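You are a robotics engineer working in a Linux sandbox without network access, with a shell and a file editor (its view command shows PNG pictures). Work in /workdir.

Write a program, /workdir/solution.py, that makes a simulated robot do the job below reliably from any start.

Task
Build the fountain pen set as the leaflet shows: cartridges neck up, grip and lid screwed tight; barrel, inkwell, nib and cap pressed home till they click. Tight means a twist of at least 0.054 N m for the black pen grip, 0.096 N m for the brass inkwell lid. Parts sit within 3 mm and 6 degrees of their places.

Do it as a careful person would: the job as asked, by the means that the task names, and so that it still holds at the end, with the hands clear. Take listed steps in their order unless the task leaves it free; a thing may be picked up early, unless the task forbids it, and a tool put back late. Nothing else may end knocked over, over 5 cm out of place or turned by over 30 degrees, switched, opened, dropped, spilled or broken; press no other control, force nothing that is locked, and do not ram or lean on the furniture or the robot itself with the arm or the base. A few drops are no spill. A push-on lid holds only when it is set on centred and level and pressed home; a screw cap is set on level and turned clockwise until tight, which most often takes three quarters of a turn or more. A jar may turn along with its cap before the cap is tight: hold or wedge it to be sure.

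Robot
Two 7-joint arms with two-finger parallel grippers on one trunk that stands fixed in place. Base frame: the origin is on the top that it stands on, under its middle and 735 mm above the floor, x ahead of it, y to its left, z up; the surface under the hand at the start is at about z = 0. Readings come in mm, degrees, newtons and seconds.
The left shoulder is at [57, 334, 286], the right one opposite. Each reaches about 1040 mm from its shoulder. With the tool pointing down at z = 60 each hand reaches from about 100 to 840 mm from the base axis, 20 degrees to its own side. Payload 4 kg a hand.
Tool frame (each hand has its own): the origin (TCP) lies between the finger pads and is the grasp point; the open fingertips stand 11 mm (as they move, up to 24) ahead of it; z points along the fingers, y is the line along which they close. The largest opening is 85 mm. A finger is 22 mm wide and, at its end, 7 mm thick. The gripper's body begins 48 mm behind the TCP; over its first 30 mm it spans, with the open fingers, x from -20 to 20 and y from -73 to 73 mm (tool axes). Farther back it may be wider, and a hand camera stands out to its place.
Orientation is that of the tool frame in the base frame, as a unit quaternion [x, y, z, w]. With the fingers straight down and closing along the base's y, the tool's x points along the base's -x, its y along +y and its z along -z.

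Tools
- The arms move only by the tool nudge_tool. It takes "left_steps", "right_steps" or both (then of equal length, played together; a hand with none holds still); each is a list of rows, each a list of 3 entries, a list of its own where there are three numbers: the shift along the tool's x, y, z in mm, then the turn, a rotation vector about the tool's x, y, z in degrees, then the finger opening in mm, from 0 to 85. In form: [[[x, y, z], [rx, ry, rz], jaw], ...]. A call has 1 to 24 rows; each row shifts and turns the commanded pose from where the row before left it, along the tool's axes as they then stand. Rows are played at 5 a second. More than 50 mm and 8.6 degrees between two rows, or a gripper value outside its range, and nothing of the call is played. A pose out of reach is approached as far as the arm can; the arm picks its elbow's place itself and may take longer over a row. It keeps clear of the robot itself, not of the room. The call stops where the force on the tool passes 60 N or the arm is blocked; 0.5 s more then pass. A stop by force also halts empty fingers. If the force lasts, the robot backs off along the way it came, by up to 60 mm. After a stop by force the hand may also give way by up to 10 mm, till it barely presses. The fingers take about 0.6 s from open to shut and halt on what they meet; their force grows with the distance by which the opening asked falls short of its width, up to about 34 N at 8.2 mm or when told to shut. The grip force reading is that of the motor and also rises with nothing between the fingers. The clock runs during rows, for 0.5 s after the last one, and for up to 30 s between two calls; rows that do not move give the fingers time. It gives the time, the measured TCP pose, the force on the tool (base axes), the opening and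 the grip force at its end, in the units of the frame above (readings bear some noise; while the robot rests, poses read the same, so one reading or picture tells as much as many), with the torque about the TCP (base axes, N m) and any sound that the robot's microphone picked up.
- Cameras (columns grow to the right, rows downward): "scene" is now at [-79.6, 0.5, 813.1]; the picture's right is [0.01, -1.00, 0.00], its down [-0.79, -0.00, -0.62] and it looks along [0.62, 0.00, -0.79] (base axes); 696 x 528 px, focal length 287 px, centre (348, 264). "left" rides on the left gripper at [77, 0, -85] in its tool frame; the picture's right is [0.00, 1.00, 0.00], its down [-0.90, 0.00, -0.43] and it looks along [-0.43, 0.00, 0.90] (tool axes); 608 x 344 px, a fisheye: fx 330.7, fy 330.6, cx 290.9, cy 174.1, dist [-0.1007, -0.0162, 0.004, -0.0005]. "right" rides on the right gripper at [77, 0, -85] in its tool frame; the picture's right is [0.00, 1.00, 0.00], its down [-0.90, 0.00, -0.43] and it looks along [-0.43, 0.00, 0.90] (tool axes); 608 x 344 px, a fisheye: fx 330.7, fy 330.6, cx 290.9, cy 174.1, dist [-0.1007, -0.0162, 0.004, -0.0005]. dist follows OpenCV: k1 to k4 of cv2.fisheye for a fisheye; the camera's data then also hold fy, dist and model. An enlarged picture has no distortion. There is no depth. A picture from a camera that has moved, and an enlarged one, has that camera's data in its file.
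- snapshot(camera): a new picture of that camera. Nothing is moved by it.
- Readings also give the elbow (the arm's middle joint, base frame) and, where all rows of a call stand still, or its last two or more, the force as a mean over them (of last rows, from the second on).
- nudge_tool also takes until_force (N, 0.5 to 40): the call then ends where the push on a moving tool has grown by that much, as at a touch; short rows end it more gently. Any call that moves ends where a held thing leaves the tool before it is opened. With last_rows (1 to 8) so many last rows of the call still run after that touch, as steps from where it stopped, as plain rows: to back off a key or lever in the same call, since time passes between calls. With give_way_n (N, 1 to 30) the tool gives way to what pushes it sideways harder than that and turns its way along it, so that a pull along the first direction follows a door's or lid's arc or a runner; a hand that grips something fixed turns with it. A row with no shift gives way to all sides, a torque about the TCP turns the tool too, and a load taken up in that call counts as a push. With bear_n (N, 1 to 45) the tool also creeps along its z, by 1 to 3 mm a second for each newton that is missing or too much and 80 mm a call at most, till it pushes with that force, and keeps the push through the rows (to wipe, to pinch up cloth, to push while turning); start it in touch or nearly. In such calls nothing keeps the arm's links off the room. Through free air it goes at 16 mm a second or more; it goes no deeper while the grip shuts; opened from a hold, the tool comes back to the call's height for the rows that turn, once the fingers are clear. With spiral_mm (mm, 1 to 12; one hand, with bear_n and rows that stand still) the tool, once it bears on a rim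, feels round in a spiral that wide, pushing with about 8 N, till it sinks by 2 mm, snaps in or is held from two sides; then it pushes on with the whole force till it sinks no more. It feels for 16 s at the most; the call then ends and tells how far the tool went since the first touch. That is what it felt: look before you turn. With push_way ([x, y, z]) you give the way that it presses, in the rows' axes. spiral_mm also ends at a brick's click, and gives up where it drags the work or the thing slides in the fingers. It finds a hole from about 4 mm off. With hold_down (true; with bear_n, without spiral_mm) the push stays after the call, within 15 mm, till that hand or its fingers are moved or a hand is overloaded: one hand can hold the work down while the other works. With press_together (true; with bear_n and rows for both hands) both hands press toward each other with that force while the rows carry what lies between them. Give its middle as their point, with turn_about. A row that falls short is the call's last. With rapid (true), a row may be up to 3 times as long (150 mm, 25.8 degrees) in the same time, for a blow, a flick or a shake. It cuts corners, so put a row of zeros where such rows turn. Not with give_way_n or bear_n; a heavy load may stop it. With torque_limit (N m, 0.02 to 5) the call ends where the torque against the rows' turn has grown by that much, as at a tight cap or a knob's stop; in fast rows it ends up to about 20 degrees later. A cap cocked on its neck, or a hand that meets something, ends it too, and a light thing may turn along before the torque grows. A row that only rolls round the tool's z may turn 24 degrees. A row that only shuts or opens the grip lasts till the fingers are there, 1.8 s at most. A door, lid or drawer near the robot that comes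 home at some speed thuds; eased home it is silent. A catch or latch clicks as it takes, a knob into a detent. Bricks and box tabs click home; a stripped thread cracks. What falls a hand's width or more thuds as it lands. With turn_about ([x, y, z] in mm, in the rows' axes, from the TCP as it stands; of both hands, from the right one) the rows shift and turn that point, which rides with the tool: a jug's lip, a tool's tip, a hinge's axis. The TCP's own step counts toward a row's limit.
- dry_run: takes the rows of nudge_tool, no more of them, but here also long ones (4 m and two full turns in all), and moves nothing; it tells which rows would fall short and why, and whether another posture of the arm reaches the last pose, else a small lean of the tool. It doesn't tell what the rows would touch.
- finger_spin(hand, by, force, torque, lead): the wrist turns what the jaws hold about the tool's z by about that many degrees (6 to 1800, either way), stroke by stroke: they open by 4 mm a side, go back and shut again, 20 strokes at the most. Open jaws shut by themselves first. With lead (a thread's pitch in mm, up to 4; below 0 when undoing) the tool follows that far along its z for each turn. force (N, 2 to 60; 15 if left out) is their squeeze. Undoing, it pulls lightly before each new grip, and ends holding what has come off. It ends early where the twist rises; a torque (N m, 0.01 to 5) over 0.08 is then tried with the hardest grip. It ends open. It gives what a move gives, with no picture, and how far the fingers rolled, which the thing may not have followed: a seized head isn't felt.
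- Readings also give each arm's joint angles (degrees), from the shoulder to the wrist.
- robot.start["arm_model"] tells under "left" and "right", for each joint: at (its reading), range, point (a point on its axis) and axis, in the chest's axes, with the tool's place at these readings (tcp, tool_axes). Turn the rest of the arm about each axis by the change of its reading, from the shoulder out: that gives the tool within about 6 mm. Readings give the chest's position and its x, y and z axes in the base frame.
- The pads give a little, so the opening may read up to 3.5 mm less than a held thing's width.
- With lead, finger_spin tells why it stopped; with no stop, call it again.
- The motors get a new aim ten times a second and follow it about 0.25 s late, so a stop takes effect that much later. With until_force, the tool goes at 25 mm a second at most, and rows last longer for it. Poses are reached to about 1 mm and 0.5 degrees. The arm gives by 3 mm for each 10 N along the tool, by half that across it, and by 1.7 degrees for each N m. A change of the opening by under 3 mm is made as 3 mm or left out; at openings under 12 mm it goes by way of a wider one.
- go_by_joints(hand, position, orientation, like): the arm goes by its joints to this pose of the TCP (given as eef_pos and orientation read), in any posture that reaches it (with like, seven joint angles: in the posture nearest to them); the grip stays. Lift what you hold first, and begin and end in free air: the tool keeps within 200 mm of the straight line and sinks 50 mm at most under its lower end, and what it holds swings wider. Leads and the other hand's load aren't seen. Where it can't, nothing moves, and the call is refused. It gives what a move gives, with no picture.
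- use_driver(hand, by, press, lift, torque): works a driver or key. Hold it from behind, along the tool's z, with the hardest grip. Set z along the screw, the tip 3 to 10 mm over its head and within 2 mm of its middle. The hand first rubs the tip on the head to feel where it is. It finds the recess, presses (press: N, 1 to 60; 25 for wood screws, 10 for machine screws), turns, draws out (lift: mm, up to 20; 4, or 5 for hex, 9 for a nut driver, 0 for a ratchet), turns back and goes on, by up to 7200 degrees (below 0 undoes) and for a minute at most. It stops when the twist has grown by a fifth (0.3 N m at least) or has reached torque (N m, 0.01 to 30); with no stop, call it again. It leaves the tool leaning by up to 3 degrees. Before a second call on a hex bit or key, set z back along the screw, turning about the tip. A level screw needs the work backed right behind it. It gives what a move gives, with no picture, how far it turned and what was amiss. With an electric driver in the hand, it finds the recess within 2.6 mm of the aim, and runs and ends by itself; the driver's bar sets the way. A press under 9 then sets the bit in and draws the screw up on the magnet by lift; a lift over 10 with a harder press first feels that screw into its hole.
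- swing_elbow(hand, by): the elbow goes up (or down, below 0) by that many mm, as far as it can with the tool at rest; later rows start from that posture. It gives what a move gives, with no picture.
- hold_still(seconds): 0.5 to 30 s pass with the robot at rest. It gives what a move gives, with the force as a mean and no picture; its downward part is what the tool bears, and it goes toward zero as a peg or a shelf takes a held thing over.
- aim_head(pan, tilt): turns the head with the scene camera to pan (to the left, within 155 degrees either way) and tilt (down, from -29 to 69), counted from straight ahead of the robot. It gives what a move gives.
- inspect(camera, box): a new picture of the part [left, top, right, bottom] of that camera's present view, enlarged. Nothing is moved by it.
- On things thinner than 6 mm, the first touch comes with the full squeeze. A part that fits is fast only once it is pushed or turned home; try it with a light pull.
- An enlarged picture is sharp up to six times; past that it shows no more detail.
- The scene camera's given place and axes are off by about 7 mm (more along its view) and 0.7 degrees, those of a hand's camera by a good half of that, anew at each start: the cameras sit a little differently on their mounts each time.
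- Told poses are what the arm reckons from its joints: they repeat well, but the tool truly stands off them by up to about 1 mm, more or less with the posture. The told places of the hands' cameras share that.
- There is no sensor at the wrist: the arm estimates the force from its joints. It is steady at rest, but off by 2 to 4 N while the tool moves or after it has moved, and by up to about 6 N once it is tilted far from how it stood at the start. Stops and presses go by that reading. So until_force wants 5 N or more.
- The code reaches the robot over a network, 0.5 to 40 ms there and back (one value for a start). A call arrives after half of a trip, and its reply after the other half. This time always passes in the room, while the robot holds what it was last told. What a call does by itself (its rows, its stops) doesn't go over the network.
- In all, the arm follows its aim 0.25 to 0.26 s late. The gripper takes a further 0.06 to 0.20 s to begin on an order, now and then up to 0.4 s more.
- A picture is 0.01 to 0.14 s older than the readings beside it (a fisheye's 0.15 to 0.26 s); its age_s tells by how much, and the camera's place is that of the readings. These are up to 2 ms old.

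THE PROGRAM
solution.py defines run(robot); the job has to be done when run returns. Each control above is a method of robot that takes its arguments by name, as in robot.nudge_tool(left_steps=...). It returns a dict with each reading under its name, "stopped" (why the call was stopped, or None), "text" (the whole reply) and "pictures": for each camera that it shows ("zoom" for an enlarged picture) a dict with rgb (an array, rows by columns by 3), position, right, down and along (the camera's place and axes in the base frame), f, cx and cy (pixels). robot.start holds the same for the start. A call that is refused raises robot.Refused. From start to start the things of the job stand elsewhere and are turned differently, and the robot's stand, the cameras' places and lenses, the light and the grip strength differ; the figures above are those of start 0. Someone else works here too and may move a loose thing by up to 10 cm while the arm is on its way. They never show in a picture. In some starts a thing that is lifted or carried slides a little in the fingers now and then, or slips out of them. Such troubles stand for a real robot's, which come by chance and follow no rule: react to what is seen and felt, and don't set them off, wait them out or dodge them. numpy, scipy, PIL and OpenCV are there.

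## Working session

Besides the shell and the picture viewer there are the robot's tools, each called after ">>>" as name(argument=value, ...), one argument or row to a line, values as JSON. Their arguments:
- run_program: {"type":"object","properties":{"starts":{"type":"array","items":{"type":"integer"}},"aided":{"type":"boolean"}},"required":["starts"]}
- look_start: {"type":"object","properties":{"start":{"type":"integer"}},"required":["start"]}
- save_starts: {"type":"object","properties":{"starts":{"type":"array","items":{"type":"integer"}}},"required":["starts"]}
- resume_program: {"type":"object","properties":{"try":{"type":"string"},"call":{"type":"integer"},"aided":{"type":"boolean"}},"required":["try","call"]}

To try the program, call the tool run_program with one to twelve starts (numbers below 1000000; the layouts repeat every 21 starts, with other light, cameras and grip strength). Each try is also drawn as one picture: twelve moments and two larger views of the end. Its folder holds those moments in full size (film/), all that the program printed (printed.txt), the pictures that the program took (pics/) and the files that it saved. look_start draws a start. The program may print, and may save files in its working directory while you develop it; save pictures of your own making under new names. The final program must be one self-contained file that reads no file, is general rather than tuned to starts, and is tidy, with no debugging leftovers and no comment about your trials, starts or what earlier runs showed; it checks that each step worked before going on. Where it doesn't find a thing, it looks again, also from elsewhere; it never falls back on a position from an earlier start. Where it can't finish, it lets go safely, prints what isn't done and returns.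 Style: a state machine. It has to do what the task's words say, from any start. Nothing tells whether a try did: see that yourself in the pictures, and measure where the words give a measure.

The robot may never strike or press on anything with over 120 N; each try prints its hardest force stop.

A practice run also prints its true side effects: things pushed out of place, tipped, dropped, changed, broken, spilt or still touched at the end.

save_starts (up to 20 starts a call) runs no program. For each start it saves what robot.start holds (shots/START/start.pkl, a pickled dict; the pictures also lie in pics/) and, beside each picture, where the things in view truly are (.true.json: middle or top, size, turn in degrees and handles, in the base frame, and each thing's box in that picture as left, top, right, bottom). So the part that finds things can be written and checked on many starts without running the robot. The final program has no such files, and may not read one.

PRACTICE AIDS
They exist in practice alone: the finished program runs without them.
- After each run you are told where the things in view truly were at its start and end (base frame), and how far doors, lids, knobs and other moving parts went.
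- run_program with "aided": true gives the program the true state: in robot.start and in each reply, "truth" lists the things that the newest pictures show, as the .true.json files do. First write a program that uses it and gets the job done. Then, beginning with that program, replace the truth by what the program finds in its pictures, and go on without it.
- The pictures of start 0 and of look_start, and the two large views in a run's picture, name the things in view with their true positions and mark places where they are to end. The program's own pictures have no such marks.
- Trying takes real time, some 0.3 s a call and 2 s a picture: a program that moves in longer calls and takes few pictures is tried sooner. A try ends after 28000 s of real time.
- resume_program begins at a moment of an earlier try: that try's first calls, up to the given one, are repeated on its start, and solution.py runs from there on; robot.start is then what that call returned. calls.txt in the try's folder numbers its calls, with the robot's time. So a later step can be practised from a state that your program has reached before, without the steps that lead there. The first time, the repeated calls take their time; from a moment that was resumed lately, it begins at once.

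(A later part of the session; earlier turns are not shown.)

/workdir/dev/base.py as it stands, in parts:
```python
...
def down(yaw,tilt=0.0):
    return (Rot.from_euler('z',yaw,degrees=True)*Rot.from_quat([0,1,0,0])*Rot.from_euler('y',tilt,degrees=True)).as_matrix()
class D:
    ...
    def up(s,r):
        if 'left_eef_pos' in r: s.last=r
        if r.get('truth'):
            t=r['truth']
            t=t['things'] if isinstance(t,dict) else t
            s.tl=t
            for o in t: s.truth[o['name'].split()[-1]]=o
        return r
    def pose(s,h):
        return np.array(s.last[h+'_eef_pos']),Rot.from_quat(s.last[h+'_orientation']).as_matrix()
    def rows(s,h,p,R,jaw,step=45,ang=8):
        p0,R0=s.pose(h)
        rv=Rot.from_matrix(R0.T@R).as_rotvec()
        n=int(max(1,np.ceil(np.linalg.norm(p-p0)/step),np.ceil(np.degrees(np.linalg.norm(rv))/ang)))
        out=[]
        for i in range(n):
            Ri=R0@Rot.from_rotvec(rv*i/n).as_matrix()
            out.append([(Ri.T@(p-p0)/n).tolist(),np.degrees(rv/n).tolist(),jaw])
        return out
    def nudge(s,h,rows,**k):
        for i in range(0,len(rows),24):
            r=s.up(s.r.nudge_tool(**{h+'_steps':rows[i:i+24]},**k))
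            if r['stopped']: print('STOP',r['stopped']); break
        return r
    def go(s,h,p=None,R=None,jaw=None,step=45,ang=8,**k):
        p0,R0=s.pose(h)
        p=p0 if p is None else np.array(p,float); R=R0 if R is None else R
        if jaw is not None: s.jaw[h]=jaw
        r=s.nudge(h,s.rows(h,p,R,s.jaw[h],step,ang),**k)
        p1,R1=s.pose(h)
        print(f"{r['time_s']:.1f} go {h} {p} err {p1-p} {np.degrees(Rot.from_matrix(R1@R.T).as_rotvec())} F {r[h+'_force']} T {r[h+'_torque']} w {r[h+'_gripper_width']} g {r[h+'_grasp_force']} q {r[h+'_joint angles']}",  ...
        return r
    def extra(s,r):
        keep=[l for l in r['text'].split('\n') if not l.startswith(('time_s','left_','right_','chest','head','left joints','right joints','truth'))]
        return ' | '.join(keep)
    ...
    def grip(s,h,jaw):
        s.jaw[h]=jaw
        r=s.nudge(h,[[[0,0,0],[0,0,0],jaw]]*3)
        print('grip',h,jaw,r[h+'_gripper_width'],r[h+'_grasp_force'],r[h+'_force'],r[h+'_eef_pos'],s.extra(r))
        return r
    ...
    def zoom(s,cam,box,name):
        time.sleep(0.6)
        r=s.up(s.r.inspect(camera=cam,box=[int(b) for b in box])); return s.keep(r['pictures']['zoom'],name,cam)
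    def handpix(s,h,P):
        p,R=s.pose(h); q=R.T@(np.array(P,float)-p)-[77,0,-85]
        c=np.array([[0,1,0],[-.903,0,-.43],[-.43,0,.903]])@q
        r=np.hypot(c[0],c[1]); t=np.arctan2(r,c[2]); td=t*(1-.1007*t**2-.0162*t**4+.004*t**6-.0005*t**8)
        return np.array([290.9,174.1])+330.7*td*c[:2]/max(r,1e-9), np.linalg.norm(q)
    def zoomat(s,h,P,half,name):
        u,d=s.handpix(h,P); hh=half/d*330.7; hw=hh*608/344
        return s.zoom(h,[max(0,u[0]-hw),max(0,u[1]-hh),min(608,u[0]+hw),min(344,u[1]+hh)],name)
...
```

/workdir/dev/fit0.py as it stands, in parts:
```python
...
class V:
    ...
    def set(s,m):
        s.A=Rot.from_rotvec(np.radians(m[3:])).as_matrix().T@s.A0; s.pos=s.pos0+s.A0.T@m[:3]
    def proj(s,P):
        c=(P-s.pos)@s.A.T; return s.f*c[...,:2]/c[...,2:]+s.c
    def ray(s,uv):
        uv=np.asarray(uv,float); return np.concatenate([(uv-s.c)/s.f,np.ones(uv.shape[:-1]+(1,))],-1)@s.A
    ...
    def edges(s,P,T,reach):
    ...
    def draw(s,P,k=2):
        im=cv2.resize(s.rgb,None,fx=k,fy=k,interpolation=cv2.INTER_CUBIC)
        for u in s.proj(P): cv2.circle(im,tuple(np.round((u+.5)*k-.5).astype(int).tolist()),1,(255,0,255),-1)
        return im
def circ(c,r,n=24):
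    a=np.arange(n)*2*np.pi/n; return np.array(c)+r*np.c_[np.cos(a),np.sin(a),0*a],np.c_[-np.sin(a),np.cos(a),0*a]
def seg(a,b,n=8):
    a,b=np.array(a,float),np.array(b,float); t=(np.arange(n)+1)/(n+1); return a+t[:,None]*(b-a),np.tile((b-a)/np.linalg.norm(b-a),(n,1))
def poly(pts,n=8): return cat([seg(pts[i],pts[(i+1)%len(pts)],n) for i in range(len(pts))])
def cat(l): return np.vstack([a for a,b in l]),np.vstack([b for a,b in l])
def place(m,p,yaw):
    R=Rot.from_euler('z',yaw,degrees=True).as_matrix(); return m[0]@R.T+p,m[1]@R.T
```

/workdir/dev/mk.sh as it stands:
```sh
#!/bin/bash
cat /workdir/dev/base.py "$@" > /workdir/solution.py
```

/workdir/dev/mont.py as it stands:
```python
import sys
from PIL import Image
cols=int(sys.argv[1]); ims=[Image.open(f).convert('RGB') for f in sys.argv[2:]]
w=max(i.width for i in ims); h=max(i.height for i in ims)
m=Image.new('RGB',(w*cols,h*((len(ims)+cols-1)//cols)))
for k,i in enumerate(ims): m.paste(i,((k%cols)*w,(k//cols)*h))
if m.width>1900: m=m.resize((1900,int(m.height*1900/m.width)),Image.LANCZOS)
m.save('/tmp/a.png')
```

```bash
cd /workdir
python3 - <<'EOF'
import pickle,numpy as np
from scipy.spatial.transform import Rotation as Rot
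o=[]
for s in range(20):
    d=pickle.load(open(f'/workdir/shots/{s}/start.pkl','rb'))
    for h in('left','right'):
        R=Rot.from_quat(d[h+'_orientation']).as_matrix(); p=d['pictures'][h]
        o.append(np.r_[R.T@(p['position']-d[h+'_eef_pos']),R.T@p['along'],R.T@p['right'],p['f'],p['cx'],p['cy']])
np.set_printoptions(precision=4,suppress=True,linewidth=200); print(np.mean(o,0),np.std(o,0),sep='\n')
from PIL import Image
a=np.array(Image.open('/workdir/runs/006_start0/f85.png')).astype(float); b=np.array(Image.open('/workdir/runs/006_start0/f40.png')).astype(float)
g=lambda a:(255*(a/255)**.55).astype(np.uint8)
Image.fromarray(np.hstack([g(a)[200:,:330],g(b)[200:,:330]])).resize((1980,1224),Image.BICUBIC).save('/tmp/a.png')
EOF
```

```text
[ 76.8078  -0.0189 -84.39    -0.4303  -0.0001   0.9027  -0.0002   1.       0.     330.7    290.9    174.1   ]
[0.5838 0.5315 0.2473 0.0008 0.0009 0.0004 0.0011 0.     0.0008 0.     0.     0.    ]
```

View /tmp/a.png

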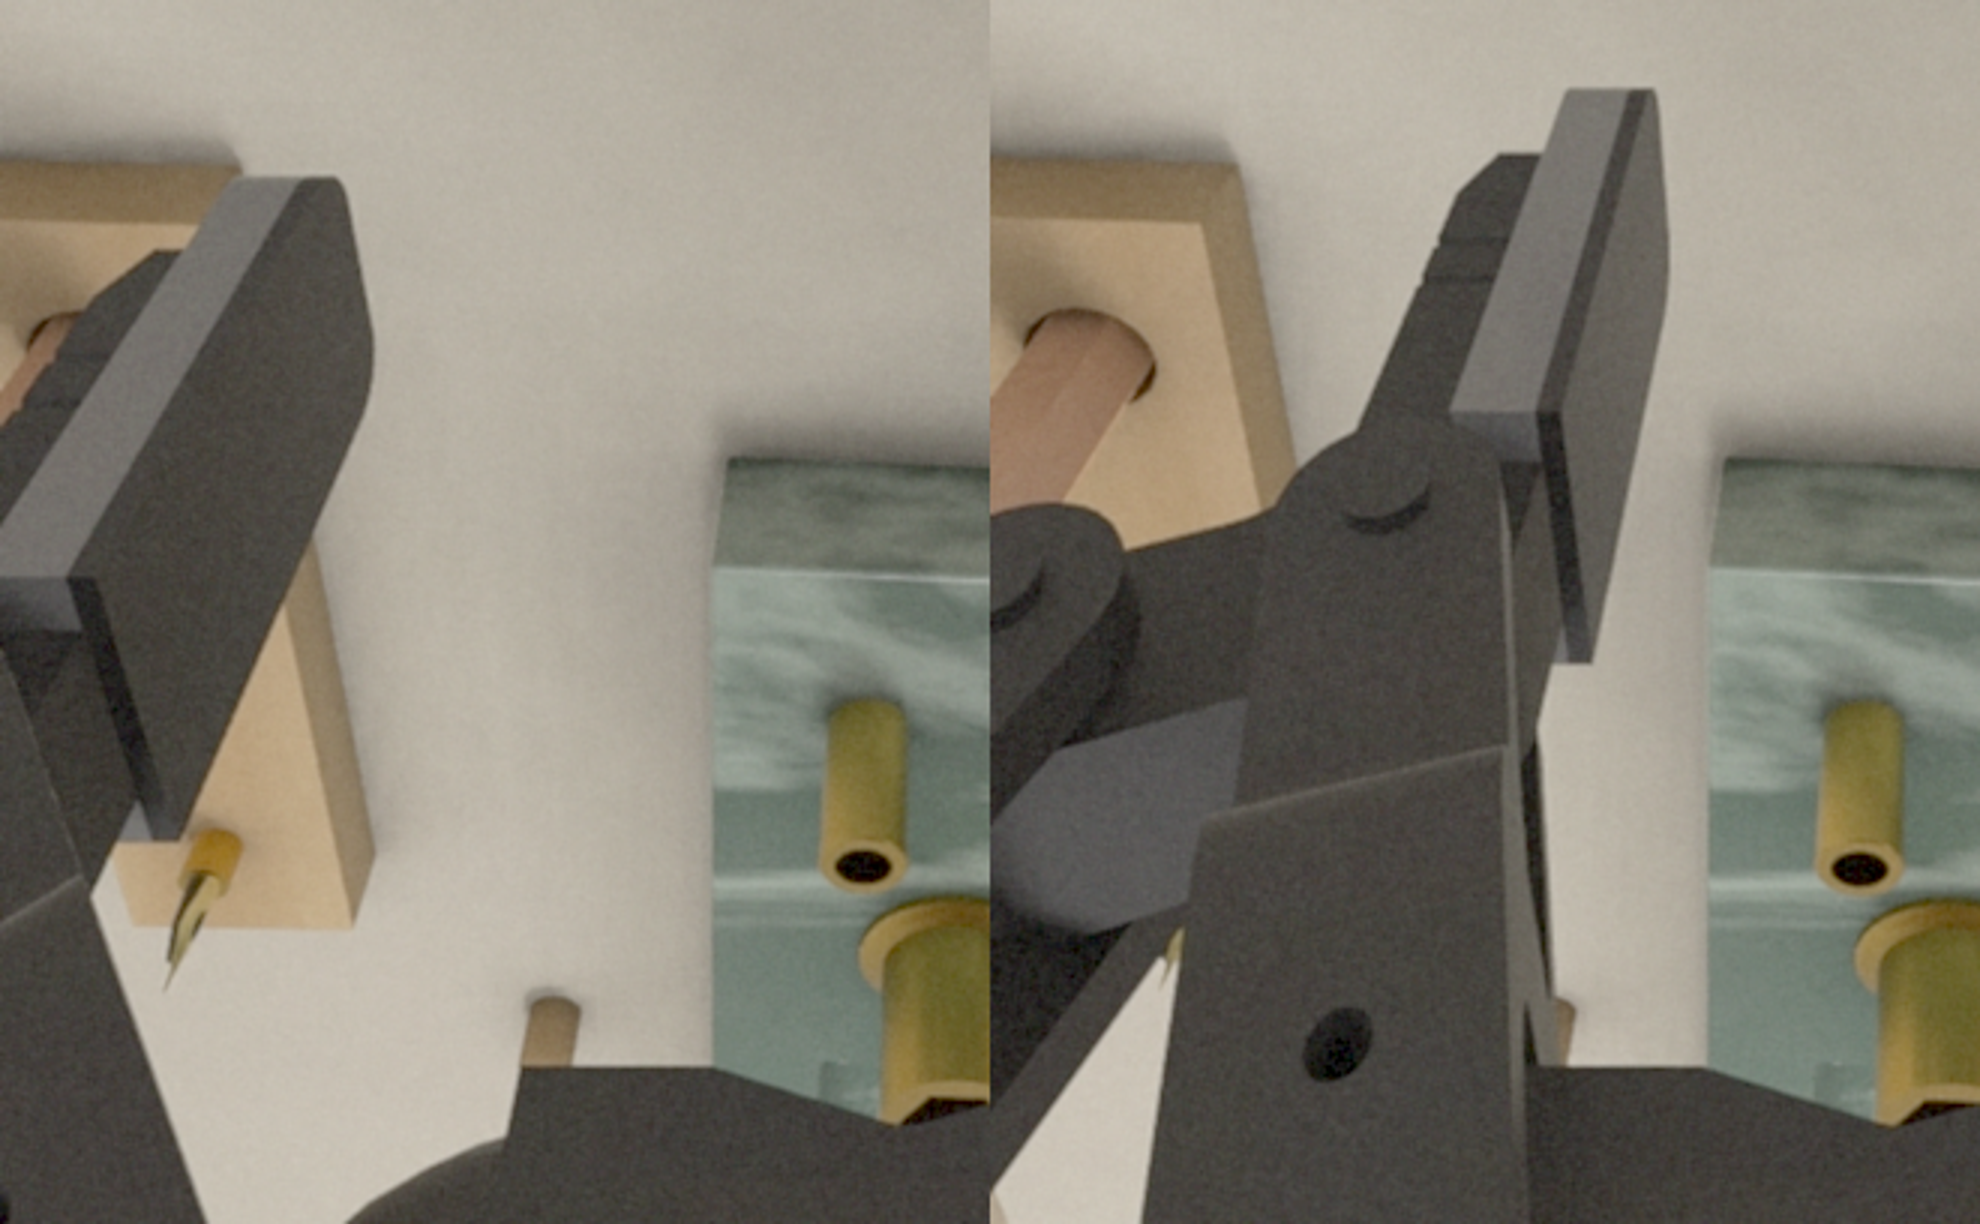

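```bash
cd /workdir; cat > dev/cal3.py <<'EOF'
import sys; sys.path.insert(0,'/workdir/dev')
from fit0 import *
from PIL import Image
for n in [f'v{i}' for i in range(14)]+['f85','f40','f0']:
    v=V(f'/workdir/runs/006_start0/{n}.pkl'); r=v.d['reading']; R=Rot.from_quat(r['left_orientation']).as_matrix()
    print(n,R.T@(v.pos0-r['left_eef_pos']),np.degrees(np.arcsin((R.T@v.A0[2])[:2])),np.degrees((R.T@v.A0[0])[0]),r['left_gripper_width'])
EOF
python3 dev/cal3.py
```

```text
v0 [ 76.533  -1.102 -83.748] [-25.431   0.349] -0.021354146036462768 85.1
v1 [ 76.304   0.055 -83.645] [-25.499   0.04 ] -0.10242183671667224 85.1
v2 [ 76.364   1.604 -84.098] [-25.344  -0.432] -0.07532971291720325 85.1
v3 [ 75.98    0.026 -84.378] [-25.54   -0.123] -0.16802445360248877 85.1
v4 [ 76.581  -0.003 -84.408] [-25.4    -0.056] -0.18325735269672586 85.1
v5 [ 76.674  -0.458 -84.103] [-25.552  -0.106] -0.21526649707440437 85.1
v6 [ 77.763   0.392 -84.311] [-25.488  -0.211] -0.2100597095041939 85.1
v7 [ 77.6    -0.462 -84.499] [-25.469   0.005] -0.03627729451086118 85.1
v8 [ 77.108   0.878 -84.172] [-25.416  -0.214] -0.20064523010607152 85.1
v9 [ 77.131  -0.518 -84.157] [-25.5    -0.086] 0.047237695122400655 85.1
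v10 [ 77.145   0.013 -84.376] [-25.477  -0.116] -0.09936014752650743 85.1
v11 [ 77.703  -0.224 -84.078] [-25.761  -0.092] -0.11659503528249142 85.1
v12 [ 76.007  -0.817 -84.3  ] [-25.549   0.023] 0.16265240765540015 85.1
v13 [ 76.858   0.143 -84.323] [-25.634  -0.273] -0.21967676719775672 85.1
f85 [ 76.701  -0.254 -84.101] [-25.537  -0.039] 0.016687732154568452 85.1
f40 [ 76.5    -0.123 -84.5  ] [-25.568  -0.068] -0.04238456332604974 40.5
f0 [ 76.802  -0.406 -84.304] [-25.561  -0.033] -0.02967578935106133 0.0
```

```bash
cd /workdir; cat > dev/cal3.py <<'EOF'
import sys; sys.path.insert(0,'/workdir/dev')
from fit0 import *
from base import down
S=np.array([243,188,40.]); i=0
for yaw,z,tilt,off in [(0,150,0,10),(0,100,0,10),(0,220,0,20),(45,150,0,0),(90,150,0,0),(135,150,0,0),(180,150,0,0),(180,100,0,10),(225,150,0,0),(180,220,0,0),(180,140,15,-20),(180,140,-15,50),(90,140,15,-20),(90,140,-15,50)]:
    R=down(yaw,tilt); p=S*[1,1,0]+[0,0,z]-down(yaw)[:,0]*off
    v=V(f'/workdir/runs/006_start0/v{i}.pkl'); i+=1
    r=v.d['reading']
    print(i,R.T@(v.pos0-p),np.degrees(np.arcsin((R.T@v.A0[2])[:2])),np.degrees((R.T@v.A0[0])[0]).round(2),' eef-cmd',R.T@(r['left_eef_pos']-p))
EOF
python3 dev/cal3.py
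cat > dev/e4.py <<'EOF'
def run(robot):
    d=D(robot); d.sc=robot.start['pictures']['scene']
    h='left'
    d.go(h,[253,188,120],down(0),jaw=85)
    S=np.array([243,188,40.])
    u,dd=d.handpix(h,S); box=[u[0]-160,u[1]-90,u[0]+160,u[1]+90]
    i=0
    for v in [[0,0,0]]+[[0.25,0,0]]*6+[[0,0.25,0]]*6+[[0,0,3]]*5+[[-1.5,-1.5,-15]]:
        r=d.nudge(h,[[v,[0,0,0],85]]); p=d.zoom(h,box,f'w{i}'); i+=1
        print(v,r['left_eef_pos'],r['left_orientation'],p['position'],p['along'])
    print(robot.inspect(camera=h,box=[200,100,300,200]).keys())
    print(robot.snapshot(camera=h).keys())
EOF
dev/mk.sh dev/e4.py
```

```text
1 [ 77.9  -0.1 -84.2] [-25.55   0.04] -0.02  eef-cmd [ 1.2  0.5 -0.6]
2 [ 76.4  -0.5 -84. ] [-25.15   0.4 ] 0.01  eef-cmd [0.6 0.1 0.1]
3 [ 76.3  -0.2 -83.5] [-25.57  -0.12] -0.08  eef-cmd [-0.4 -1.3  0.3]
4 [ 76.23  -0.14 -84.6 ] [-25.37   0.13] 0.01  eef-cmd [0.49 0.35 0.  ]
5 [ 76.4  -1.  -84.7] [-25.48  -0.06] -0.02  eef-cmd [-0.3 -0.9 -0.4]
6 [ 75.66  -0.14 -84.7 ] [-25.1   -0.06] -0.5  eef-cmd [-0.35  0.21  0.  ]
7 [ 78.2  -0.2 -83.7] [-25.72   0.05] -0.1  eef-cmd [ 0.1 -0.1  0.3]
8 [ 77.1   0.6 -84.5] [-25.47  -0.35] -0.15  eef-cmd [-0.5  0.4  0. ]
9 [ 77.22   0.28 -84.3 ] [-25.25   0.04] -0.02  eef-cmd [ 0.35 -0.07  0.1 ]
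10 [ 78.1  -0.9 -84.3] [-25.61   0.07] -0.07  eef-cmd [ 0.8 -0.2 -0.3]
11 [ 76.63   0.4  -83.51] [-25.66  -0.22] -0.11  eef-cmd [-0.79  0.2   0.62]
12 [ 77.    -0.8  -84.72] [-25.47  -0.03] -0.0  eef-cmd [-0.27 -0.4  -0.24]
13 [ 75.89  -1.   -84.23] [-25.43   0.13] 0.02  eef-cmd [ 0.04 -0.1   0.22]
14 [ 76.59  -0.4  -84.71] [-25.67  -0.25] -0.05  eef-cmd [-0.32 -0.4  -0.43]
```

>>> run_program(
  starts=[0],
)

```text
start 0: the program ran to its end; ended at 31 s after 41 calls; force stops 0; side effects: none; picture: runs/007_start0/film.png
truly, at the start (base frame, mm): green marble stand middle [243.0, 188.0, 33.0], turned -93.0 degrees; ink cartridge middle [223.0, -162.0, 46.0], turned -91.0 degrees; ink cartridge middle [222.0, -207.0, 46.0], turned -91.0 degrees; ink cartridge middle [221.0, -252.0, 46.0], turned -91.0 degrees; six-sided pen barrel middle [368.0, 62.0, 44.0], turned -91.0 degrees; black pen grip middle [407.0, -123.0, 16.0], turned -137.0 degrees; gold pen nib middle [371.0, 172.0, 30.0], turned -91.0 degrees; peach pen cap middle [280.0, 328.0, 17.0], turned -146.0 degrees; blue inkwell middle [275.0, -131.0, 29.0], turned 139.0 degrees; brass inkwell lid middle [368.0, -333.0, 16.0], turned -166.0 degrees; pen set leaflet middle [578.0, -19.0, 133.0], turned -90.0 degrees; cream craft board middle [297.0, -6.0, 12.0], turned -91.0 degrees
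truly, at the end (base frame, mm): green marble stand middle [243.0, 188.0, 33.0], turned -93.0 degrees; ink cartridge middle [223.0, -162.0, 46.0], turned -91.0 degrees; ink cartridge middle [222.0, -207.0, 46.0], turned -91.0 degrees; ink cartridge middle [221.0, -252.0, 46.0], turned -91.0 degrees; six-sided pen barrel middle [368.0, 62.0, 44.0], turned -91.0 degrees; black pen grip middle [407.0, -123.0, 16.0], turned -137.0 degrees; gold pen nib middle [371.0, 172.0, 30.0], turned -91.0 degrees; peach pen cap middle [280.0, 328.0, 17.0], turned -146.0 degrees; blue inkwell middle [275.0, -131.0, 29.0], turned 139.0 degrees; brass inkwell lid middle [368.0, -333.0, 16.0], turned -166.0 degrees; cream craft board middle [297.0, -6.0, 12.0], turned -91.0 degrees; pen set leaflet middle [578.0, -19.0, 133.0], turned -90.0 degrees; orange t-shirt middle [211.0, 587.0, 38.0], its own corners (two of the hem, then the upper outer ends) [[138.0, 587.0, 1.0], [210.0, 601.0, 1.0], [264.0, 494.0, 1.0], [162.0, 672.0, 1.0]], the middle of its top edge [290.0, 578.0, 7.0], 19% lying open
2.1 go left [253. 188. 120.] err [-0.7  0.7  0.6] [ 0.   -0.23  0.  ] F [1.9, 0.5, -0.4] T [-0.23, 0.41, -0.17] w 85.1 g 0.0 q [-15.7, 23.2, -65.3, 137.1, 35.6, 38.2, 102.9] 
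[0, 0, 0] [252.8, 188.7, 120.6] [-0.001, 1.0, -0.001, 0.001] [176.2 188.7 204.9] [ 0.43  0.   -0.9 ]
[0.25, 0, 0] [252.8, 188.7, 120.6] [-0.001, 1.0, 0.0, 0.001] [176.2 188.7 204.9] [ 0.43  0.   -0.9 ]
[0.25, 0, 0] [252.8, 188.7, 120.6] [-0.001, 1.0, -0.001, 0.001] [176.2 188.7 204.9] [ 0.43  0.   -0.9 ]
[0.25, 0, 0] [252.8, 188.7, 120.6] [-0.001, 1.0, -0.001, 0.001] [176.2 188.7 204.9] [ 0.43  0.   -0.9 ]
[0.25, 0, 0] [251.8, 188.6, 120.6] [-0.001, 1.0, 0.0, 0.001] [175.4 188.9 204.7] [ 0.43  0.   -0.9 ]
[0.25, 0, 0] [251.8, 188.7, 120.6] [-0.001, 1.0, -0.001, 0.001] [175.4 189.  204.7] [ 0.43  0.   -0.9 ]
[0.25, 0, 0] [251.8, 188.7, 120.6] [-0.001, 1.0, 0.0, 0.001] [175.4 188.9 204.7] [ 0.43  0.   -0.9 ]
[0, 0.25, 0] [251.8, 188.6, 120.6] [-0.001, 1.0, -0.001, 0.001] [175.4 188.9 204.7] [ 0.43  0.   -0.9 ]
[0, 0.25, 0] [251.8, 188.7, 120.6] [-0.001, 1.0, -0.001, 0.001] [175.4 188.9 204.7] [ 0.43  0.   -0.9 ]
[0, 0.25, 0] [251.8, 188.7, 120.6] [-0.001, 1.0, -0.001, 0.001] [175.4 188.9 204.7] [ 0.43  0.   -0.9 ]
[0, 0.25, 0] [251.8, 188.7, 120.6] [-0.001, 1.0, -0.001, 0.001] [175.4 188.9 204.7] [ 0.43  0.   -0.9 ]
[0, 0.25, 0] [251.8, 189.8, 120.7] [-0.001, 1.0, -0.001, 0.001] [175.3 189.7 204.7] [ 0.43  0.   -0.9 ]
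[0, 0.25, 0] [251.8, 189.8, 120.7] [-0.001, 1.0, -0.001, 0.001] [175.3 189.7 204.7] [ 0.43 -0.   -0.9 ]
[0, 0, 3] [251.5, 189.7, 117.1] [-0.001, 1.0, -0.001, 0.001] [174.9 189.9 201.2] [ 0.43  0.   -0.9 ]
[0, 0, 3] [251.4, 189.9, 114.3] [0.0, 1.0, 0.0, 0.001] [174.9 190.  198.4] [ 0.43  0.   -0.9 ]
[0, 0, 3] [251.8, 189.9, 111.5] [-0.001, 1.0, -0.001, 0.001] [174.9 189.9 195.7] [ 0.43  0.   -0.9 ]
[0, 0, 3] [251.2, 189.5, 108.1] [0.0, 1.0, 0.0, 0.001] [174.7 189.8 192.6] [ 0.43  0.   -0.9 ]
[0, 0, 3] [251.0, 189.6, 105.0] [-0.001, 1.0, -0.001, 0.0] [174.6 190.  189.3] [ 0.43  0.   -0.9 ]
[-1.5, -1.5, -15] [252.8, 187.9, 119.8] [-0.001, 1.0, -0.001, 0.001] [176.7 188.1 204.2] [ 0.43  0.   -0.9 ]
dict_keys(['stopped', 'text', '5.76 times; it has an f, cx and cy of its own', 'pictures'])
dict_keys(['stopped', 'text', 'taken', 'pictures'])
```

```bash
cd /workdir; cat > dev/cal4.py <<'EOF'
import sys; sys.path.insert(0,'/workdir/dev')
from fit0 import *
g=np.array([243.7,188.05,-92.87,91.52,41.67,31.05,14.97,58.42,58.33,17.97,52.05,4.18,-57.6,22,0,12.])
def model(g):
    x,y,yaw,L,W,zt,af,zs,hx,hy,hz,hr,px,pw,sx,ro=g
    a=np.radians(30+60*np.arange(6)); r=af/2/np.cos(np.pi/6)
    m=cat([poly([[L,W,zt],[-L,W,zt],[-L,-W,zt],[L,-W,zt]],14),poly(np.c_[sx+r*np.cos(a),r*np.sin(a),0*a+zs],4),circ([hx,hy,hz],hr,14),circ([hx,-hy,hz],hr,14),
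       poly([[px+pw,pw,zt],[px-pw,pw,zt],[px-pw,-pw,zt],[px+pw,-pw,zt]],5),circ([sx,0,zs],ro,16)])
    return place(m,[x,y,0],yaw)
m=np.array([0,-1.75,0.1,0.5,0.056,-0.28]); P,T=model(g); v0=None; off=np.zeros(3)
for i in range(19):
    v=V(f'/workdir/runs/007_start0/w{i}.pkl'); v.set(m)
    o=np.zeros(3)
    for reach in (5,3,2,2):
        u,n,w=v.edges(P+o,T,reach); o=least_squares(lambda o:w*((v.proj(P+o)-u)*n).sum(1),o,loss='cauchy',f_scale=.4).x
    S=np.array([243.7,188.05,50])+o; c=(S-v.pos)@v.A.T
    if v0 is None: v0=v; c0=c; e0=np.array(v.d['reading']['left_eef_pos'])
    print(i,'seen move',-(c-c0)@v0.A,'cam told',v.pos0-v0.pos0,'eef told',np.array(v.d['reading']['left_eef_pos'])-e0,'off',o)
EOF
python3 dev/cal4.py
```

```text
0 seen move [0. 0. 0.] cam told [0. 0. 0.] eef told [0. 0. 0.] off [ 0.001 -0.011 -0.082]
1 seen move [0.035 0.006 0.021] cam told [0. 0. 0.] eef told [0. 0. 0.] off [-0.006 -0.021 -0.09 ]
2 seen move [0.032 0.004 0.01 ] cam told [0. 0. 0.] eef told [0. 0. 0.] off [-0.003  0.001 -0.08 ]
3 seen move [ 0.07   0.026 -0.059] cam told [0. 0. 0.] eef told [0. 0. 0.] off [-0.041 -0.038 -0.01 ]
4 seen move [-0.928 -0.022 -0.001] cam told [-0.8  0.2 -0.2] eef told [-1.  -0.1  0. ] off [ 0.171  0.243 -0.262]
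5 seen move [-0.906  0.019 -0.113] cam told [-0.8  0.3 -0.2] eef told [-1.  0.  0.] off [ 0.129  0.302 -0.159]
6 seen move [-0.957 -0.044 -0.021] cam told [-0.8  0.2 -0.2] eef told [-1.  0.  0.] off [ 0.18   0.249 -0.251]
7 seen move [-0.917 -0.012 -0.087] cam told [-0.8  0.2 -0.2] eef told [-1.  -0.1  0. ] off [ 0.14   0.217 -0.185]
8 seen move [-0.929 -0.035 -0.071] cam told [-0.8  0.2 -0.2] eef told [-1.  0.  0.] off [ 0.151  0.24  -0.201]
9 seen move [-0.972 -0.048  0.034] cam told [-0.8  0.2 -0.2] eef told [-1.  0.  0.] off [ 0.194  0.253 -0.306]
10 seen move [-0.941 -0.03  -0.039] cam told [-0.8  0.2 -0.2] eef told [-1.  0.  0.] off [ 0.163  0.235 -0.233]
11 seen move [-0.915  0.975 -0.013] cam told [-0.9  1.  -0.2] eef told [-1.   1.1  0.1] off [ 0.058  0.006 -0.249]
12 seen move [-0.921  0.981 -0.126] cam told [-0.9  1.  -0.2] eef told [-1.   1.1  0.1] off [ 0.044 -0.02  -0.146]
13 seen move [-1.577  0.929 -3.797] cam told [-1.3  1.2 -3.7] eef told [-1.3  1.  -3.5] off [ 0.238  0.295 -0.003]
14 seen move [-1.34   1.108 -6.546] cam told [-1.3  1.3 -6.5] eef told [-1.4  1.2 -6.3] off [ 0.001  0.228 -0.055]
15 seen move [-1.252  1.065 -9.256] cam told [-1.3  1.2 -9.2] eef told [-1.   1.2 -9.1] off [-0.066  0.135 -0.035]
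16 seen move [ -1.602   0.955 -12.375] cam told [ -1.5   1.1 -12.3] eef told [ -1.6   0.8 -12.5] off [ 0.116  0.141 -0.   ]
17 seen move [ -1.698   0.932 -15.438] cam told [ -1.6   1.3 -15.6] eef told [ -1.8   0.9 -15.6] off [ 0.125  0.419 -0.232]
18 seen move [ 0.444 -0.826 -0.574] cam told [ 0.5 -0.6 -0.7] eef told [ 0.  -0.8 -0.8] off [ 0.064  0.21  -0.204]
```

```bash
cd /workdir
cat > dev/cal5.py <<'EOF'
import sys; sys.path.insert(0,'/workdir/dev')
from fit0 import *
from PIL import Image
a=np.radians(25.5); A=np.array([[0,1,0],[-np.cos(a),0,-np.sin(a)],[-np.sin(a),0,np.cos(a)]])
m=np.array([0,-1.75,0.1,0.5,0.056,-0.28])
def tv(f,m):
    v=V(f); v.A0=A; v.pos0=np.array([76.8,0,-84.4]); v.set(m); v.img=cv2.GaussianBlur(v.rgb.astype(np.float32)/12,(0,0),.8); return v
def pad(w,zt,xc,yc,hw,Lp,tipz,th,lay):
    l=[]
    for s in(1,-1):
        y=yc+s*w/2
        l+=[seg([xc+hw-1.5,y+s*1,zt-tipz],[xc+hw-1.5,y+s*6.5,zt-tipz],5),seg([xc+7,y,zt],[xc-7,y,zt],8),seg([xc-hw,y,zt-5],[xc-hw,y,zt-Lp+1],14),seg([xc-hw,y,zt-Lp],[xc-hw,y+s*2.5,zt-Lp],3),
            seg([xc+hw,y+s*2,zt-Lp],[xc+hw,y+s*6,zt-Lp],4),seg([xc+hw,y+s*lay,zt-5],[xc+hw,y+s*lay,zt-Lp+1],10),seg([xc+hw,y+s*th,zt-3],[xc+hw,y+s*th,zt-Lp+8],10)]
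    return cat(l)
vs=[tv(f'/workdir/runs/006_start0/f{j}.pkl',m) for j in(85,60,40,20)]
for v in vs: print(v.d['reading']['left_gripper_width'])
x=np.array([85,60,40.5,20,11,18.5,22,24, 0,0,11,37.5,.5,7.6,1.2])
def M(x,k): return pad(x[k],x[4+k],*x[8:])
for reach in(8,6,4,3,2,2):
    obs=[v.edges(*M(x,k),reach) for k,v in enumerate(vs)]
    def res(x): return np.concatenate([obs[k][2]*((v.proj(M(x,k)[0])-obs[k][0])*obs[k][1]).sum(1) for k,v in enumerate(vs)])
    s=least_squares(res,x,loss='cauchy',f_scale=reach/6); x=s.x; print(x,np.median(np.abs(s.fun)))
v=vs[0]
for uv in [(174.5,555.5),(237,555.5),(301,574),(369,555.5),(434,555.5),(169,579)]:
    r=v.ray(uv); print(uv,v.pos+r*(-48-v.pos[2])/r[2])
Image.fromarray(np.hstack([vs[k].draw(M(x,k)[0],1.5)[300:] for k in(0,2)])).save('/tmp/a.png')
EOF
python3 dev/cal5.py
```

```text
85.1
60.5
40.5
20.5
[129.344  91.523  61.22   30.924  59.958  72.102  77.585  80.114 -41.739   0.055  16.512  56.657   2.711  10.099   2.381] 0.1368945064840017
[ 261.466  184.958  123.72    62.437  206.476  231.03   242.093  247.205 -164.389    0.112   33.356  114.445    7.611   20.4      4.843] 0.1297399019495687
[ 246.785  174.595  116.791   58.977  190.271  213.37   223.865  228.694 -150.728    0.107   31.569  108.044    7.318   19.188    4.525] 0.11618833831200867
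[ 327.58   231.756  155.013   78.277  279.853  310.648  324.481  330.866 -225.698    0.141   41.91   143.405   10.457   25.437    5.988] 0.11243302321458289
[137.969  97.601  65.289  32.954  69.543  82.403  88.234  90.914 -49.727   0.059  17.624  60.334   2.922  10.736   2.541] 0.08398797915896893
[ 99.761  70.573  47.209  23.833  27.132  36.454  40.714  42.652 -14.265   0.042  12.745  43.687   1.544   7.766   1.835] 0.10218376352092443
(174.5, 555.5) [  8.333 -15.395 -48.   ]
(237, 555.5) [  8.387  -7.913 -48.   ]
(301, 574) [  4.494  -0.251 -48.   ]
(369, 555.5) [  8.5     7.877 -48.   ]
(434, 555.5) [  8.556  15.647 -48.   ]
(169, 579) [  3.269 -16.595 -48.   ]
```

View /tmp/a.png

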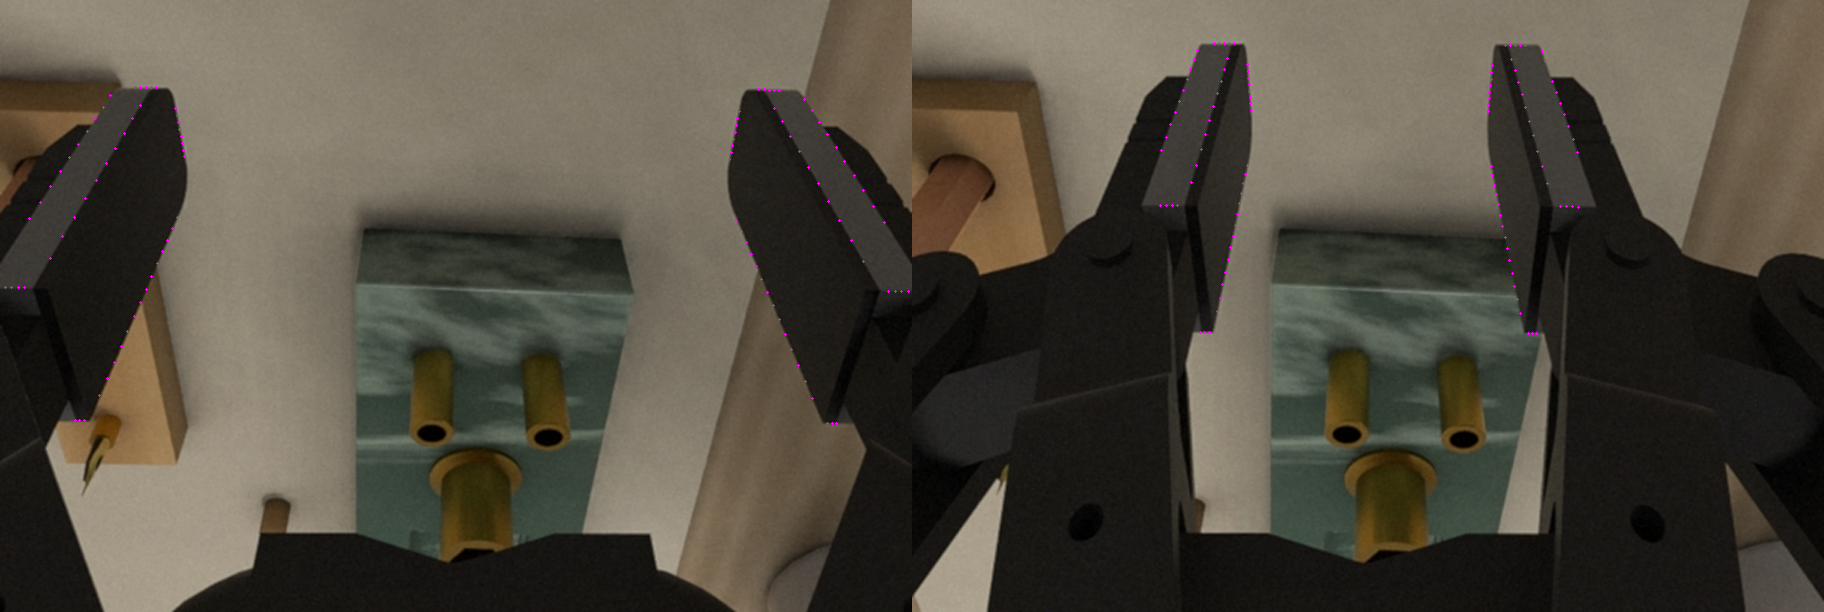

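```bash
cd /workdir
python3 - <<'EOF'
s=open('/workdir/dev/base.py').read()
# track commanded pose
s=s.replace("""    def rows(s,h,p,R,jaw,step=45,ang=8):
        p0,R0=s.pose(h)""","""    def aim(s,h):
        return s.cmd.get(h) or s.pose(h)
    def rows(s,h,p,R,jaw,step=45,ang=8):
        p0,R0=s.aim(h)""")
s=s.replace("s.n=0;","s.n=0; s.cmd={};")
s=s.replace("""        p0,R0=s.pose(h)
        p=p0 if p is None""","""        p0,R0=s.aim(h)
        p=p0 if p is None""")
s=s.replace("""        p1,R1=s.pose(h)
        print(f"{r['time_s']:.1f} go""","""        p1,R1=s.pose(h)
        s.cmd[h]=None if (r['stopped'] or k) else (p,R)
        print(f"{r['time_s']:.1f} go""")
s=s.replace(""" q {r[h+'_joint angles']}", s.extra(r))""","""", s.extra(r))""")
s+='''    def show(s,h,tag,r):
        s.up(r); s.cmd[h]=None
        print(f"{r['time_s']:.1f} {tag} p {r[h+'_eef_pos']} q {r[h+'_orientation']} F {r[h+'_force']} T {r[h+'_torque']} w {r[h+'_gripper_width']} g {r[h+'_grasp_force']} stop={r['stopped']}", s.extra(r)); return r
    def still(s,h,n=1): return [[[0,0,0],[0,0,0],s.jaw[h]]]*n
    def tr(s,*names):
        s.up(s.r.snapshot(camera='scene'))
        for o in s.tl:
            if o['name'].split()[-1] in names: print('   truth',o['name'],o['centre'],o['yaw'],o['tilt'],o['foot_top_z'],{k:v for k,v in o.items() if k not in('name','centre','yaw','tilt','foot_top_z','size','box')})
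'''
open('/workdir/dev/base.py','w').write(s)
EOF
cat > dev/e5.py <<'EOF'
def run(robot):
    d=D(robot); d.sc=robot.start['pictures']['scene']
    d.go('right',[400,-380,280],down(0))
    h='left'
    d.go(h,[368.3,62,140],down(-1),jaw=30); d.go(h,[368.3,62,78]); d.grip(h,0); d.go(h,[368.3,62,140])
    d.go(h,[243.5,188,129],down(-2.9)); d.zoomat(h,[243.5,188,62],16,'a0'); d.tr('barrel','stand')
    d.show(h,'down',robot.nudge_tool(left_steps=[[[0,0,3],[0,0,0],0]]*12,until_force=6)); d.zoomat(h,[243.5,188,62],16,'a1'); d.tr('barrel','stand')
    d.show(h,'spiral',robot.nudge_tool(left_steps=d.still(h,3),bear_n=25,spiral_mm=3)); d.zoomat(h,[243.5,188,62],16,'a2'); d.tr('barrel','stand')
    d.show(h,'bear',robot.nudge_tool(left_steps=d.still(h,10),bear_n=40)); d.tr('barrel','stand')
    d.grip(h,30); p,R=d.pose(h); d.go(h,p+[0,0,60]); d.zoomat(h,[243.5,188,90],25,'a3'); d.tr('barrel','stand')
    d.go(h,[243,188,220]); d.go(h,[223.3,-162,220],down(0)); d.go(h,[223.3,-162,120],jaw=20); d.go(h,[223.3,-162,77]); d.grip(h,0); d.go(h,[223.3,-162,200])
    d.go(h,[243.5,188,200],down(0)); d.go(h,[243.5,188,176]); d.zoomat(h,[243.5,188,108],12,'a4'); d.zoomat(h,[243.5,188,140],30,'a5'); d.tr('barrel','cartridge')
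EOF
dev/mk.sh dev/e5.py
```

```text
(no output)
```

>>> run_program(
  starts=[0],
  aided=true,
)

```text
start 0: the program ran to its end; ended at 41 s after 31 calls; force stops 0; side effects: set ink0 is still touched; picture: runs/008_start0/film.png
truly, at the start (base frame, mm): green marble stand middle [243.0, 188.0, 33.0], turned -93.0 degrees; ink cartridge middle [223.0, -162.0, 46.0], turned -91.0 degrees; ink cartridge middle [222.0, -207.0, 46.0], turned -91.0 degrees; ink cartridge middle [221.0, -252.0, 46.0], turned -91.0 degrees; six-sided pen barrel middle [368.0, 62.0, 44.0], turned -91.0 degrees; black pen grip middle [407.0, -123.0, 16.0], turned -137.0 degrees; gold pen nib middle [371.0, 172.0, 30.0], turned -91.0 degrees; peach pen cap middle [280.0, 328.0, 17.0], turned -146.0 degrees; blue inkwell middle [275.0, -131.0, 29.0], turned 139.0 degrees; brass inkwell lid middle [368.0, -333.0, 16.0], turned -166.0 degrees; pen set leaflet middle [578.0, -19.0, 133.0], turned -90.0 degrees; cream craft board middle [297.0, -6.0, 12.0], turned -91.0 degrees
truly, at the end (base frame, mm): green marble stand middle [243.0, 188.0, 33.0], turned -93.0 degrees; ink cartridge middle [245.0, 188.0, 144.0], turned -91.0 degrees; ink cartridge middle [222.0, -207.0, 46.0], turned -91.0 degrees; ink cartridge middle [221.0, -252.0, 46.0], turned -91.0 degrees; six-sided pen barrel middle [244.0, 188.0, 66.0], turned -93.0 degrees; black pen grip middle [407.0, -123.0, 16.0], turned -137.0 degrees; gold pen nib middle [371.0, 172.0, 30.0], turned -91.0 degrees; peach pen cap middle [275.0, 325.0, 17.0], turned -146.0 degrees; blue inkwell middle [275.0, -131.0, 29.0], turned 139.0 degrees; brass inkwell lid middle [368.0, -333.0, 16.0], turned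 -166.0 degrees; cream craft board middle [297.0, -6.0, 12.0], turned -91.0 degrees; pen set leaflet middle [578.0, -19.0, 133.0], turned -90.0 degrees; orange t-shirt middle [211.0, 587.0, 38.0], its own corners (two of the hem, then the upper outer ends) [[138.0, 587.0, 1.0], [210.0, 601.0, 1.0], [264.0, 494.0, 1.0], [162.0, 672.0, 1.0]], the middle of its top edge [290.0, 578.0, 7.0], 19% lying open
 0 [48.0, 119.0] {}
19.3 spiral p [242.0, 188.5, 98.9] q [0.025, 1.0, -0.004, 0.006] F [-1.0, -0.7, 1.2] T [0.14, -0.03, -0.19] w 14.7 g 34.0 stop=stopped in row 3 (left hand): it sank and bears again, or is held from two sides; the commanded pose is now the measured one the left tool went since the first touch: [-0.9, 0.2, -15.9] | heard: snap | stopped in row 3 (left hand): it sank and bears again, or is held from two sides; the commanded pose is now the measured one
   truth green marble stand [243.0, 188.0, 33.0] -93.0 0 [9.0, 57.0] {}
   truth six-sided pen barrel [244.0, 188.0, 66.0] -93.0 0 [31.0, 101.0] {}
22.7 bear p [243.2, 188.2, 81.9] q [0.025, 1.0, -0.002, 0.009] F [-0.1, 2.7, 24.1] T [0.03, -0.18, -0.05] w 14.7 g 33.8 stop=None 
   truth green marble stand [243.0, 188.0, 33.0] -93.0 0 [9.0, 57.0] {}
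   truth six-sided pen barrel [244.0, 188.0, 66.0] -93.0 0 [31.0, 101.0] {}
grip left 30 29.9 0.1 [-0.9, -0.2, 0.8] [243.1, 188.2, 81.9] 
25.5 go left [243.1 188.2 141.9] err [-0.7  0.8 -6.5] [-0.45  0.35 -0.12] F [1.0, 0.4, 1.4] T [-0.14, 0.24, -0.19] w 29.9 g 0.0 
   truth green marble stand [243.0, 188.0, 33.0] -93.0 0 [9.0, 57.0] {}
   truth six-sided pen barrel [244.0, 188.0, 66.0] -93.0 0 [31.0, 101.0] {}
27.4 go left [243. 188. 220.] err [ 0.   1.2 -6.3] [-0.45  0.35 -0.12] F [0.1, -1.1, 0.9] T [0.14, 0.16, -0.04] w 29.9 g 0.0 
30.1 go left [ 223.3 -162.   220. ] err [-0.9  0.3 -5.2] [-0.23  0.34 -0.11] F [0.7, 0.1, -0.4] T [-0.04, 0.12, -0.06] w 29.9 g 0.1 
31.2 go left [ 223.3 -162.   120. ] err [-1.3  0.  -5.1] [-0.11  0.34 -0.11] F [0.3, 0.2, 0.9] T [-0.06, 0.25, 0.0] w 20.0 g 0.0 
31.9 go left [ 223.3 -162.    77. ] err [-1.9  0.2 -5.3] [-0.11  0.46 -0.11] F [0.1, 0.4, 1.2] T [-0.06, 0.18, -0.11] w 20.0 g 0.0 
grip left 0 7.3 33.9 [0.8, -0.9, 2.1] [221.9, -162.1, 72.1] 
35.3 go left [ 223.3 -162.   200. ] err [-0.6  0.7 -6.3] [-0.11  0.34 -0.11] F [0.4, -0.8, -0.5] T [-0.01, 0.01, -0.2] w 7.3 g 34.5 
38.4 go left [243.5 188.  200. ] err [ 0.1  1.3 -6.9] [-0.11  0.34 -0.11] F [-0.2, -0.6, 0.0] T [0.02, -0.04, -0.05] w 7.3 g 33.7 
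39.1 go left [243.5 188.  176. ] err [-0.2  0.6 -6.6] [ 0.    0.34 -0.11] F [-1.3, -1.1, 2.1] T [0.07, -0.17, -0.07] w 7.3 g 33.7 
   truth ink cartridge [245.0, 188.0, 144.0] -91.0 0 [107.0, 180.0] {}
   truth ink cartridge [222.0, -207.0, 46.0] -91.0 0 [9.0, 82.0] {}
   truth ink cartridge [221.0, -252.0, 46.0] -91.0 0 [9.0, 82.0] {}
   truth six-sided pen barrel [244.0, 188.0, 66.0] -93.0 0 [31.0, 101.0] {}
```

```bash
cd /workdir; cd $(ls -d runs/* | tail -1); cut -c1-420 printed.txt | head -22;  python3 ../../dev/mont.py 3 a[0-5].png
```

```text
2.0 go right [ 400. -380.  280.] err [0.  0.2 0.4] [ 0.23 -0.11  0.  ] F [0.0, -1.0, -0.3] T [0.12, 0.11, -0.04] w 85.1 g 0.0 
4.0 go left [368.3  62.  140. ] err [-1.   0.4 -0.5] [-0.11  0.23  0.2 ] F [0.3, -0.5, 1.1] T [-0.14, 0.21, -0.08] w 29.9 g 0.2 
4.9 go left [368.3  62.   78. ] err [-0.8 -0.4 -0.6] [-0.11  0.34  0.08] F [-0.5, -0.8, 1.4] T [-0.04, 0.08, 0.02] w 29.9 g 0.0 
grip left 0 14.7 33.3 [-0.1, -0.3, 1.6] [367.6, 63.1, 77.6] 
7.5 go left [368.3  62.  140. ] err [-0.3  0.3  0.4] [ 0.23 -0.    0.08] F [0.6, -1.1, 0.4] T [0.08, 0.18, -0.06] w 14.7 g 33.9 
8.8 go left [243.5 188.  129. ] err [-0.7  0.5 -0.2] [-0.23  0.01  0.26] F [1.9, 0.2, 1.6] T [-0.03, 0.44, -0.08] w 14.7 g 34.3 
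   truth green marble stand [243.0, 188.0, 33.0] -93.0 0 [9.0, 57.0] {}
   truth six-sided pen barrel [244.0, 188.0, 96.0] -93.0 1 [61.0, 131.0] {}
11.4 down p [242.6, 188.8, 116.5] q [0.023, 1.0, -0.001, -0.002] F [-1.2, -0.2, 0.6] T [-0.04, 0.11, -0.29] w 14.7 g 33.7 stop=stopped in row 6 (left hand): the force on the tool changed by as much as was asked; the commanded pose now lies on the row's line, as far along as the tool got stopped in row 6 (left hand): the force on the tool changed by as much as was asked; the commanded pose now lies on the row's line, 
   truth green marble stand [243.0, 188.0, 33.0] -93.0 0 [9.0, 57.0] {}
   truth six-sided pen barrel [244.0, 188.0, 84.0] -93.0 0 [48.0, 119.0] {}
19.3 spiral p [242.0, 188.5, 98.9] q [0.025, 1.0, -0.004, 0.006] F [-1.0, -0.7, 1.2] T [0.14, -0.03, -0.19] w 14.7 g 34.0 stop=stopped in row 3 (left hand): it sank and bears again, or is held from two sides; the commanded pose is now the measured one the left tool went since the first touch: [-0.9, 0.2, -15.9] | heard: snap | stopped in row 3 (left hand): it sank and bears again, or is held from two sides; the comma
   truth green marble stand [243.0, 188.0, 33.0] -93.0 0 [9.0, 57.0] {}
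   truth six-sided pen barrel [244.0, 188.0, 66.0] -93.0 0 [31.0, 101.0] {}
22.7 bear p [243.2, 188.2, 81.9] q [0.025, 1.0, -0.002, 0.009] F [-0.1, 2.7, 24.1] T [0.03, -0.18, -0.05] w 14.7 g 33.8 stop=None 
   truth green marble stand [243.0, 188.0, 33.0] -93.0 0 [9.0, 57.0] {}
   truth six-sided pen barrel [244.0, 188.0, 66.0] -93.0 0 [31.0, 101.0] {}
grip left 30 29.9 0.1 [-0.9, -0.2, 0.8] [243.1, 188.2, 81.9] 
25.5 go left [243.1 188.2 141.9] err [-0.7  0.8 -6.5] [-0.45  0.35 -0.12] F [1.0, 0.4, 1.4] T [-0.14, 0.24, -0.19] w 29.9 g 0.0 
   truth green marble stand [243.0, 188.0, 33.0] -93.0 0 [9.0, 57.0] {}
   truth six-sided pen barrel [244.0, 188.0, 66.0] -93.0 0 [31.0, 101.0] {}
27.4 go left [243. 188. 220.] err [ 0.   1.2 -6.3] [-0.45  0.35 -0.12] F [0.1, -1.1, 0.9] T [0.14, 0.16, -0.04] w 29.9 g 0.0 
```

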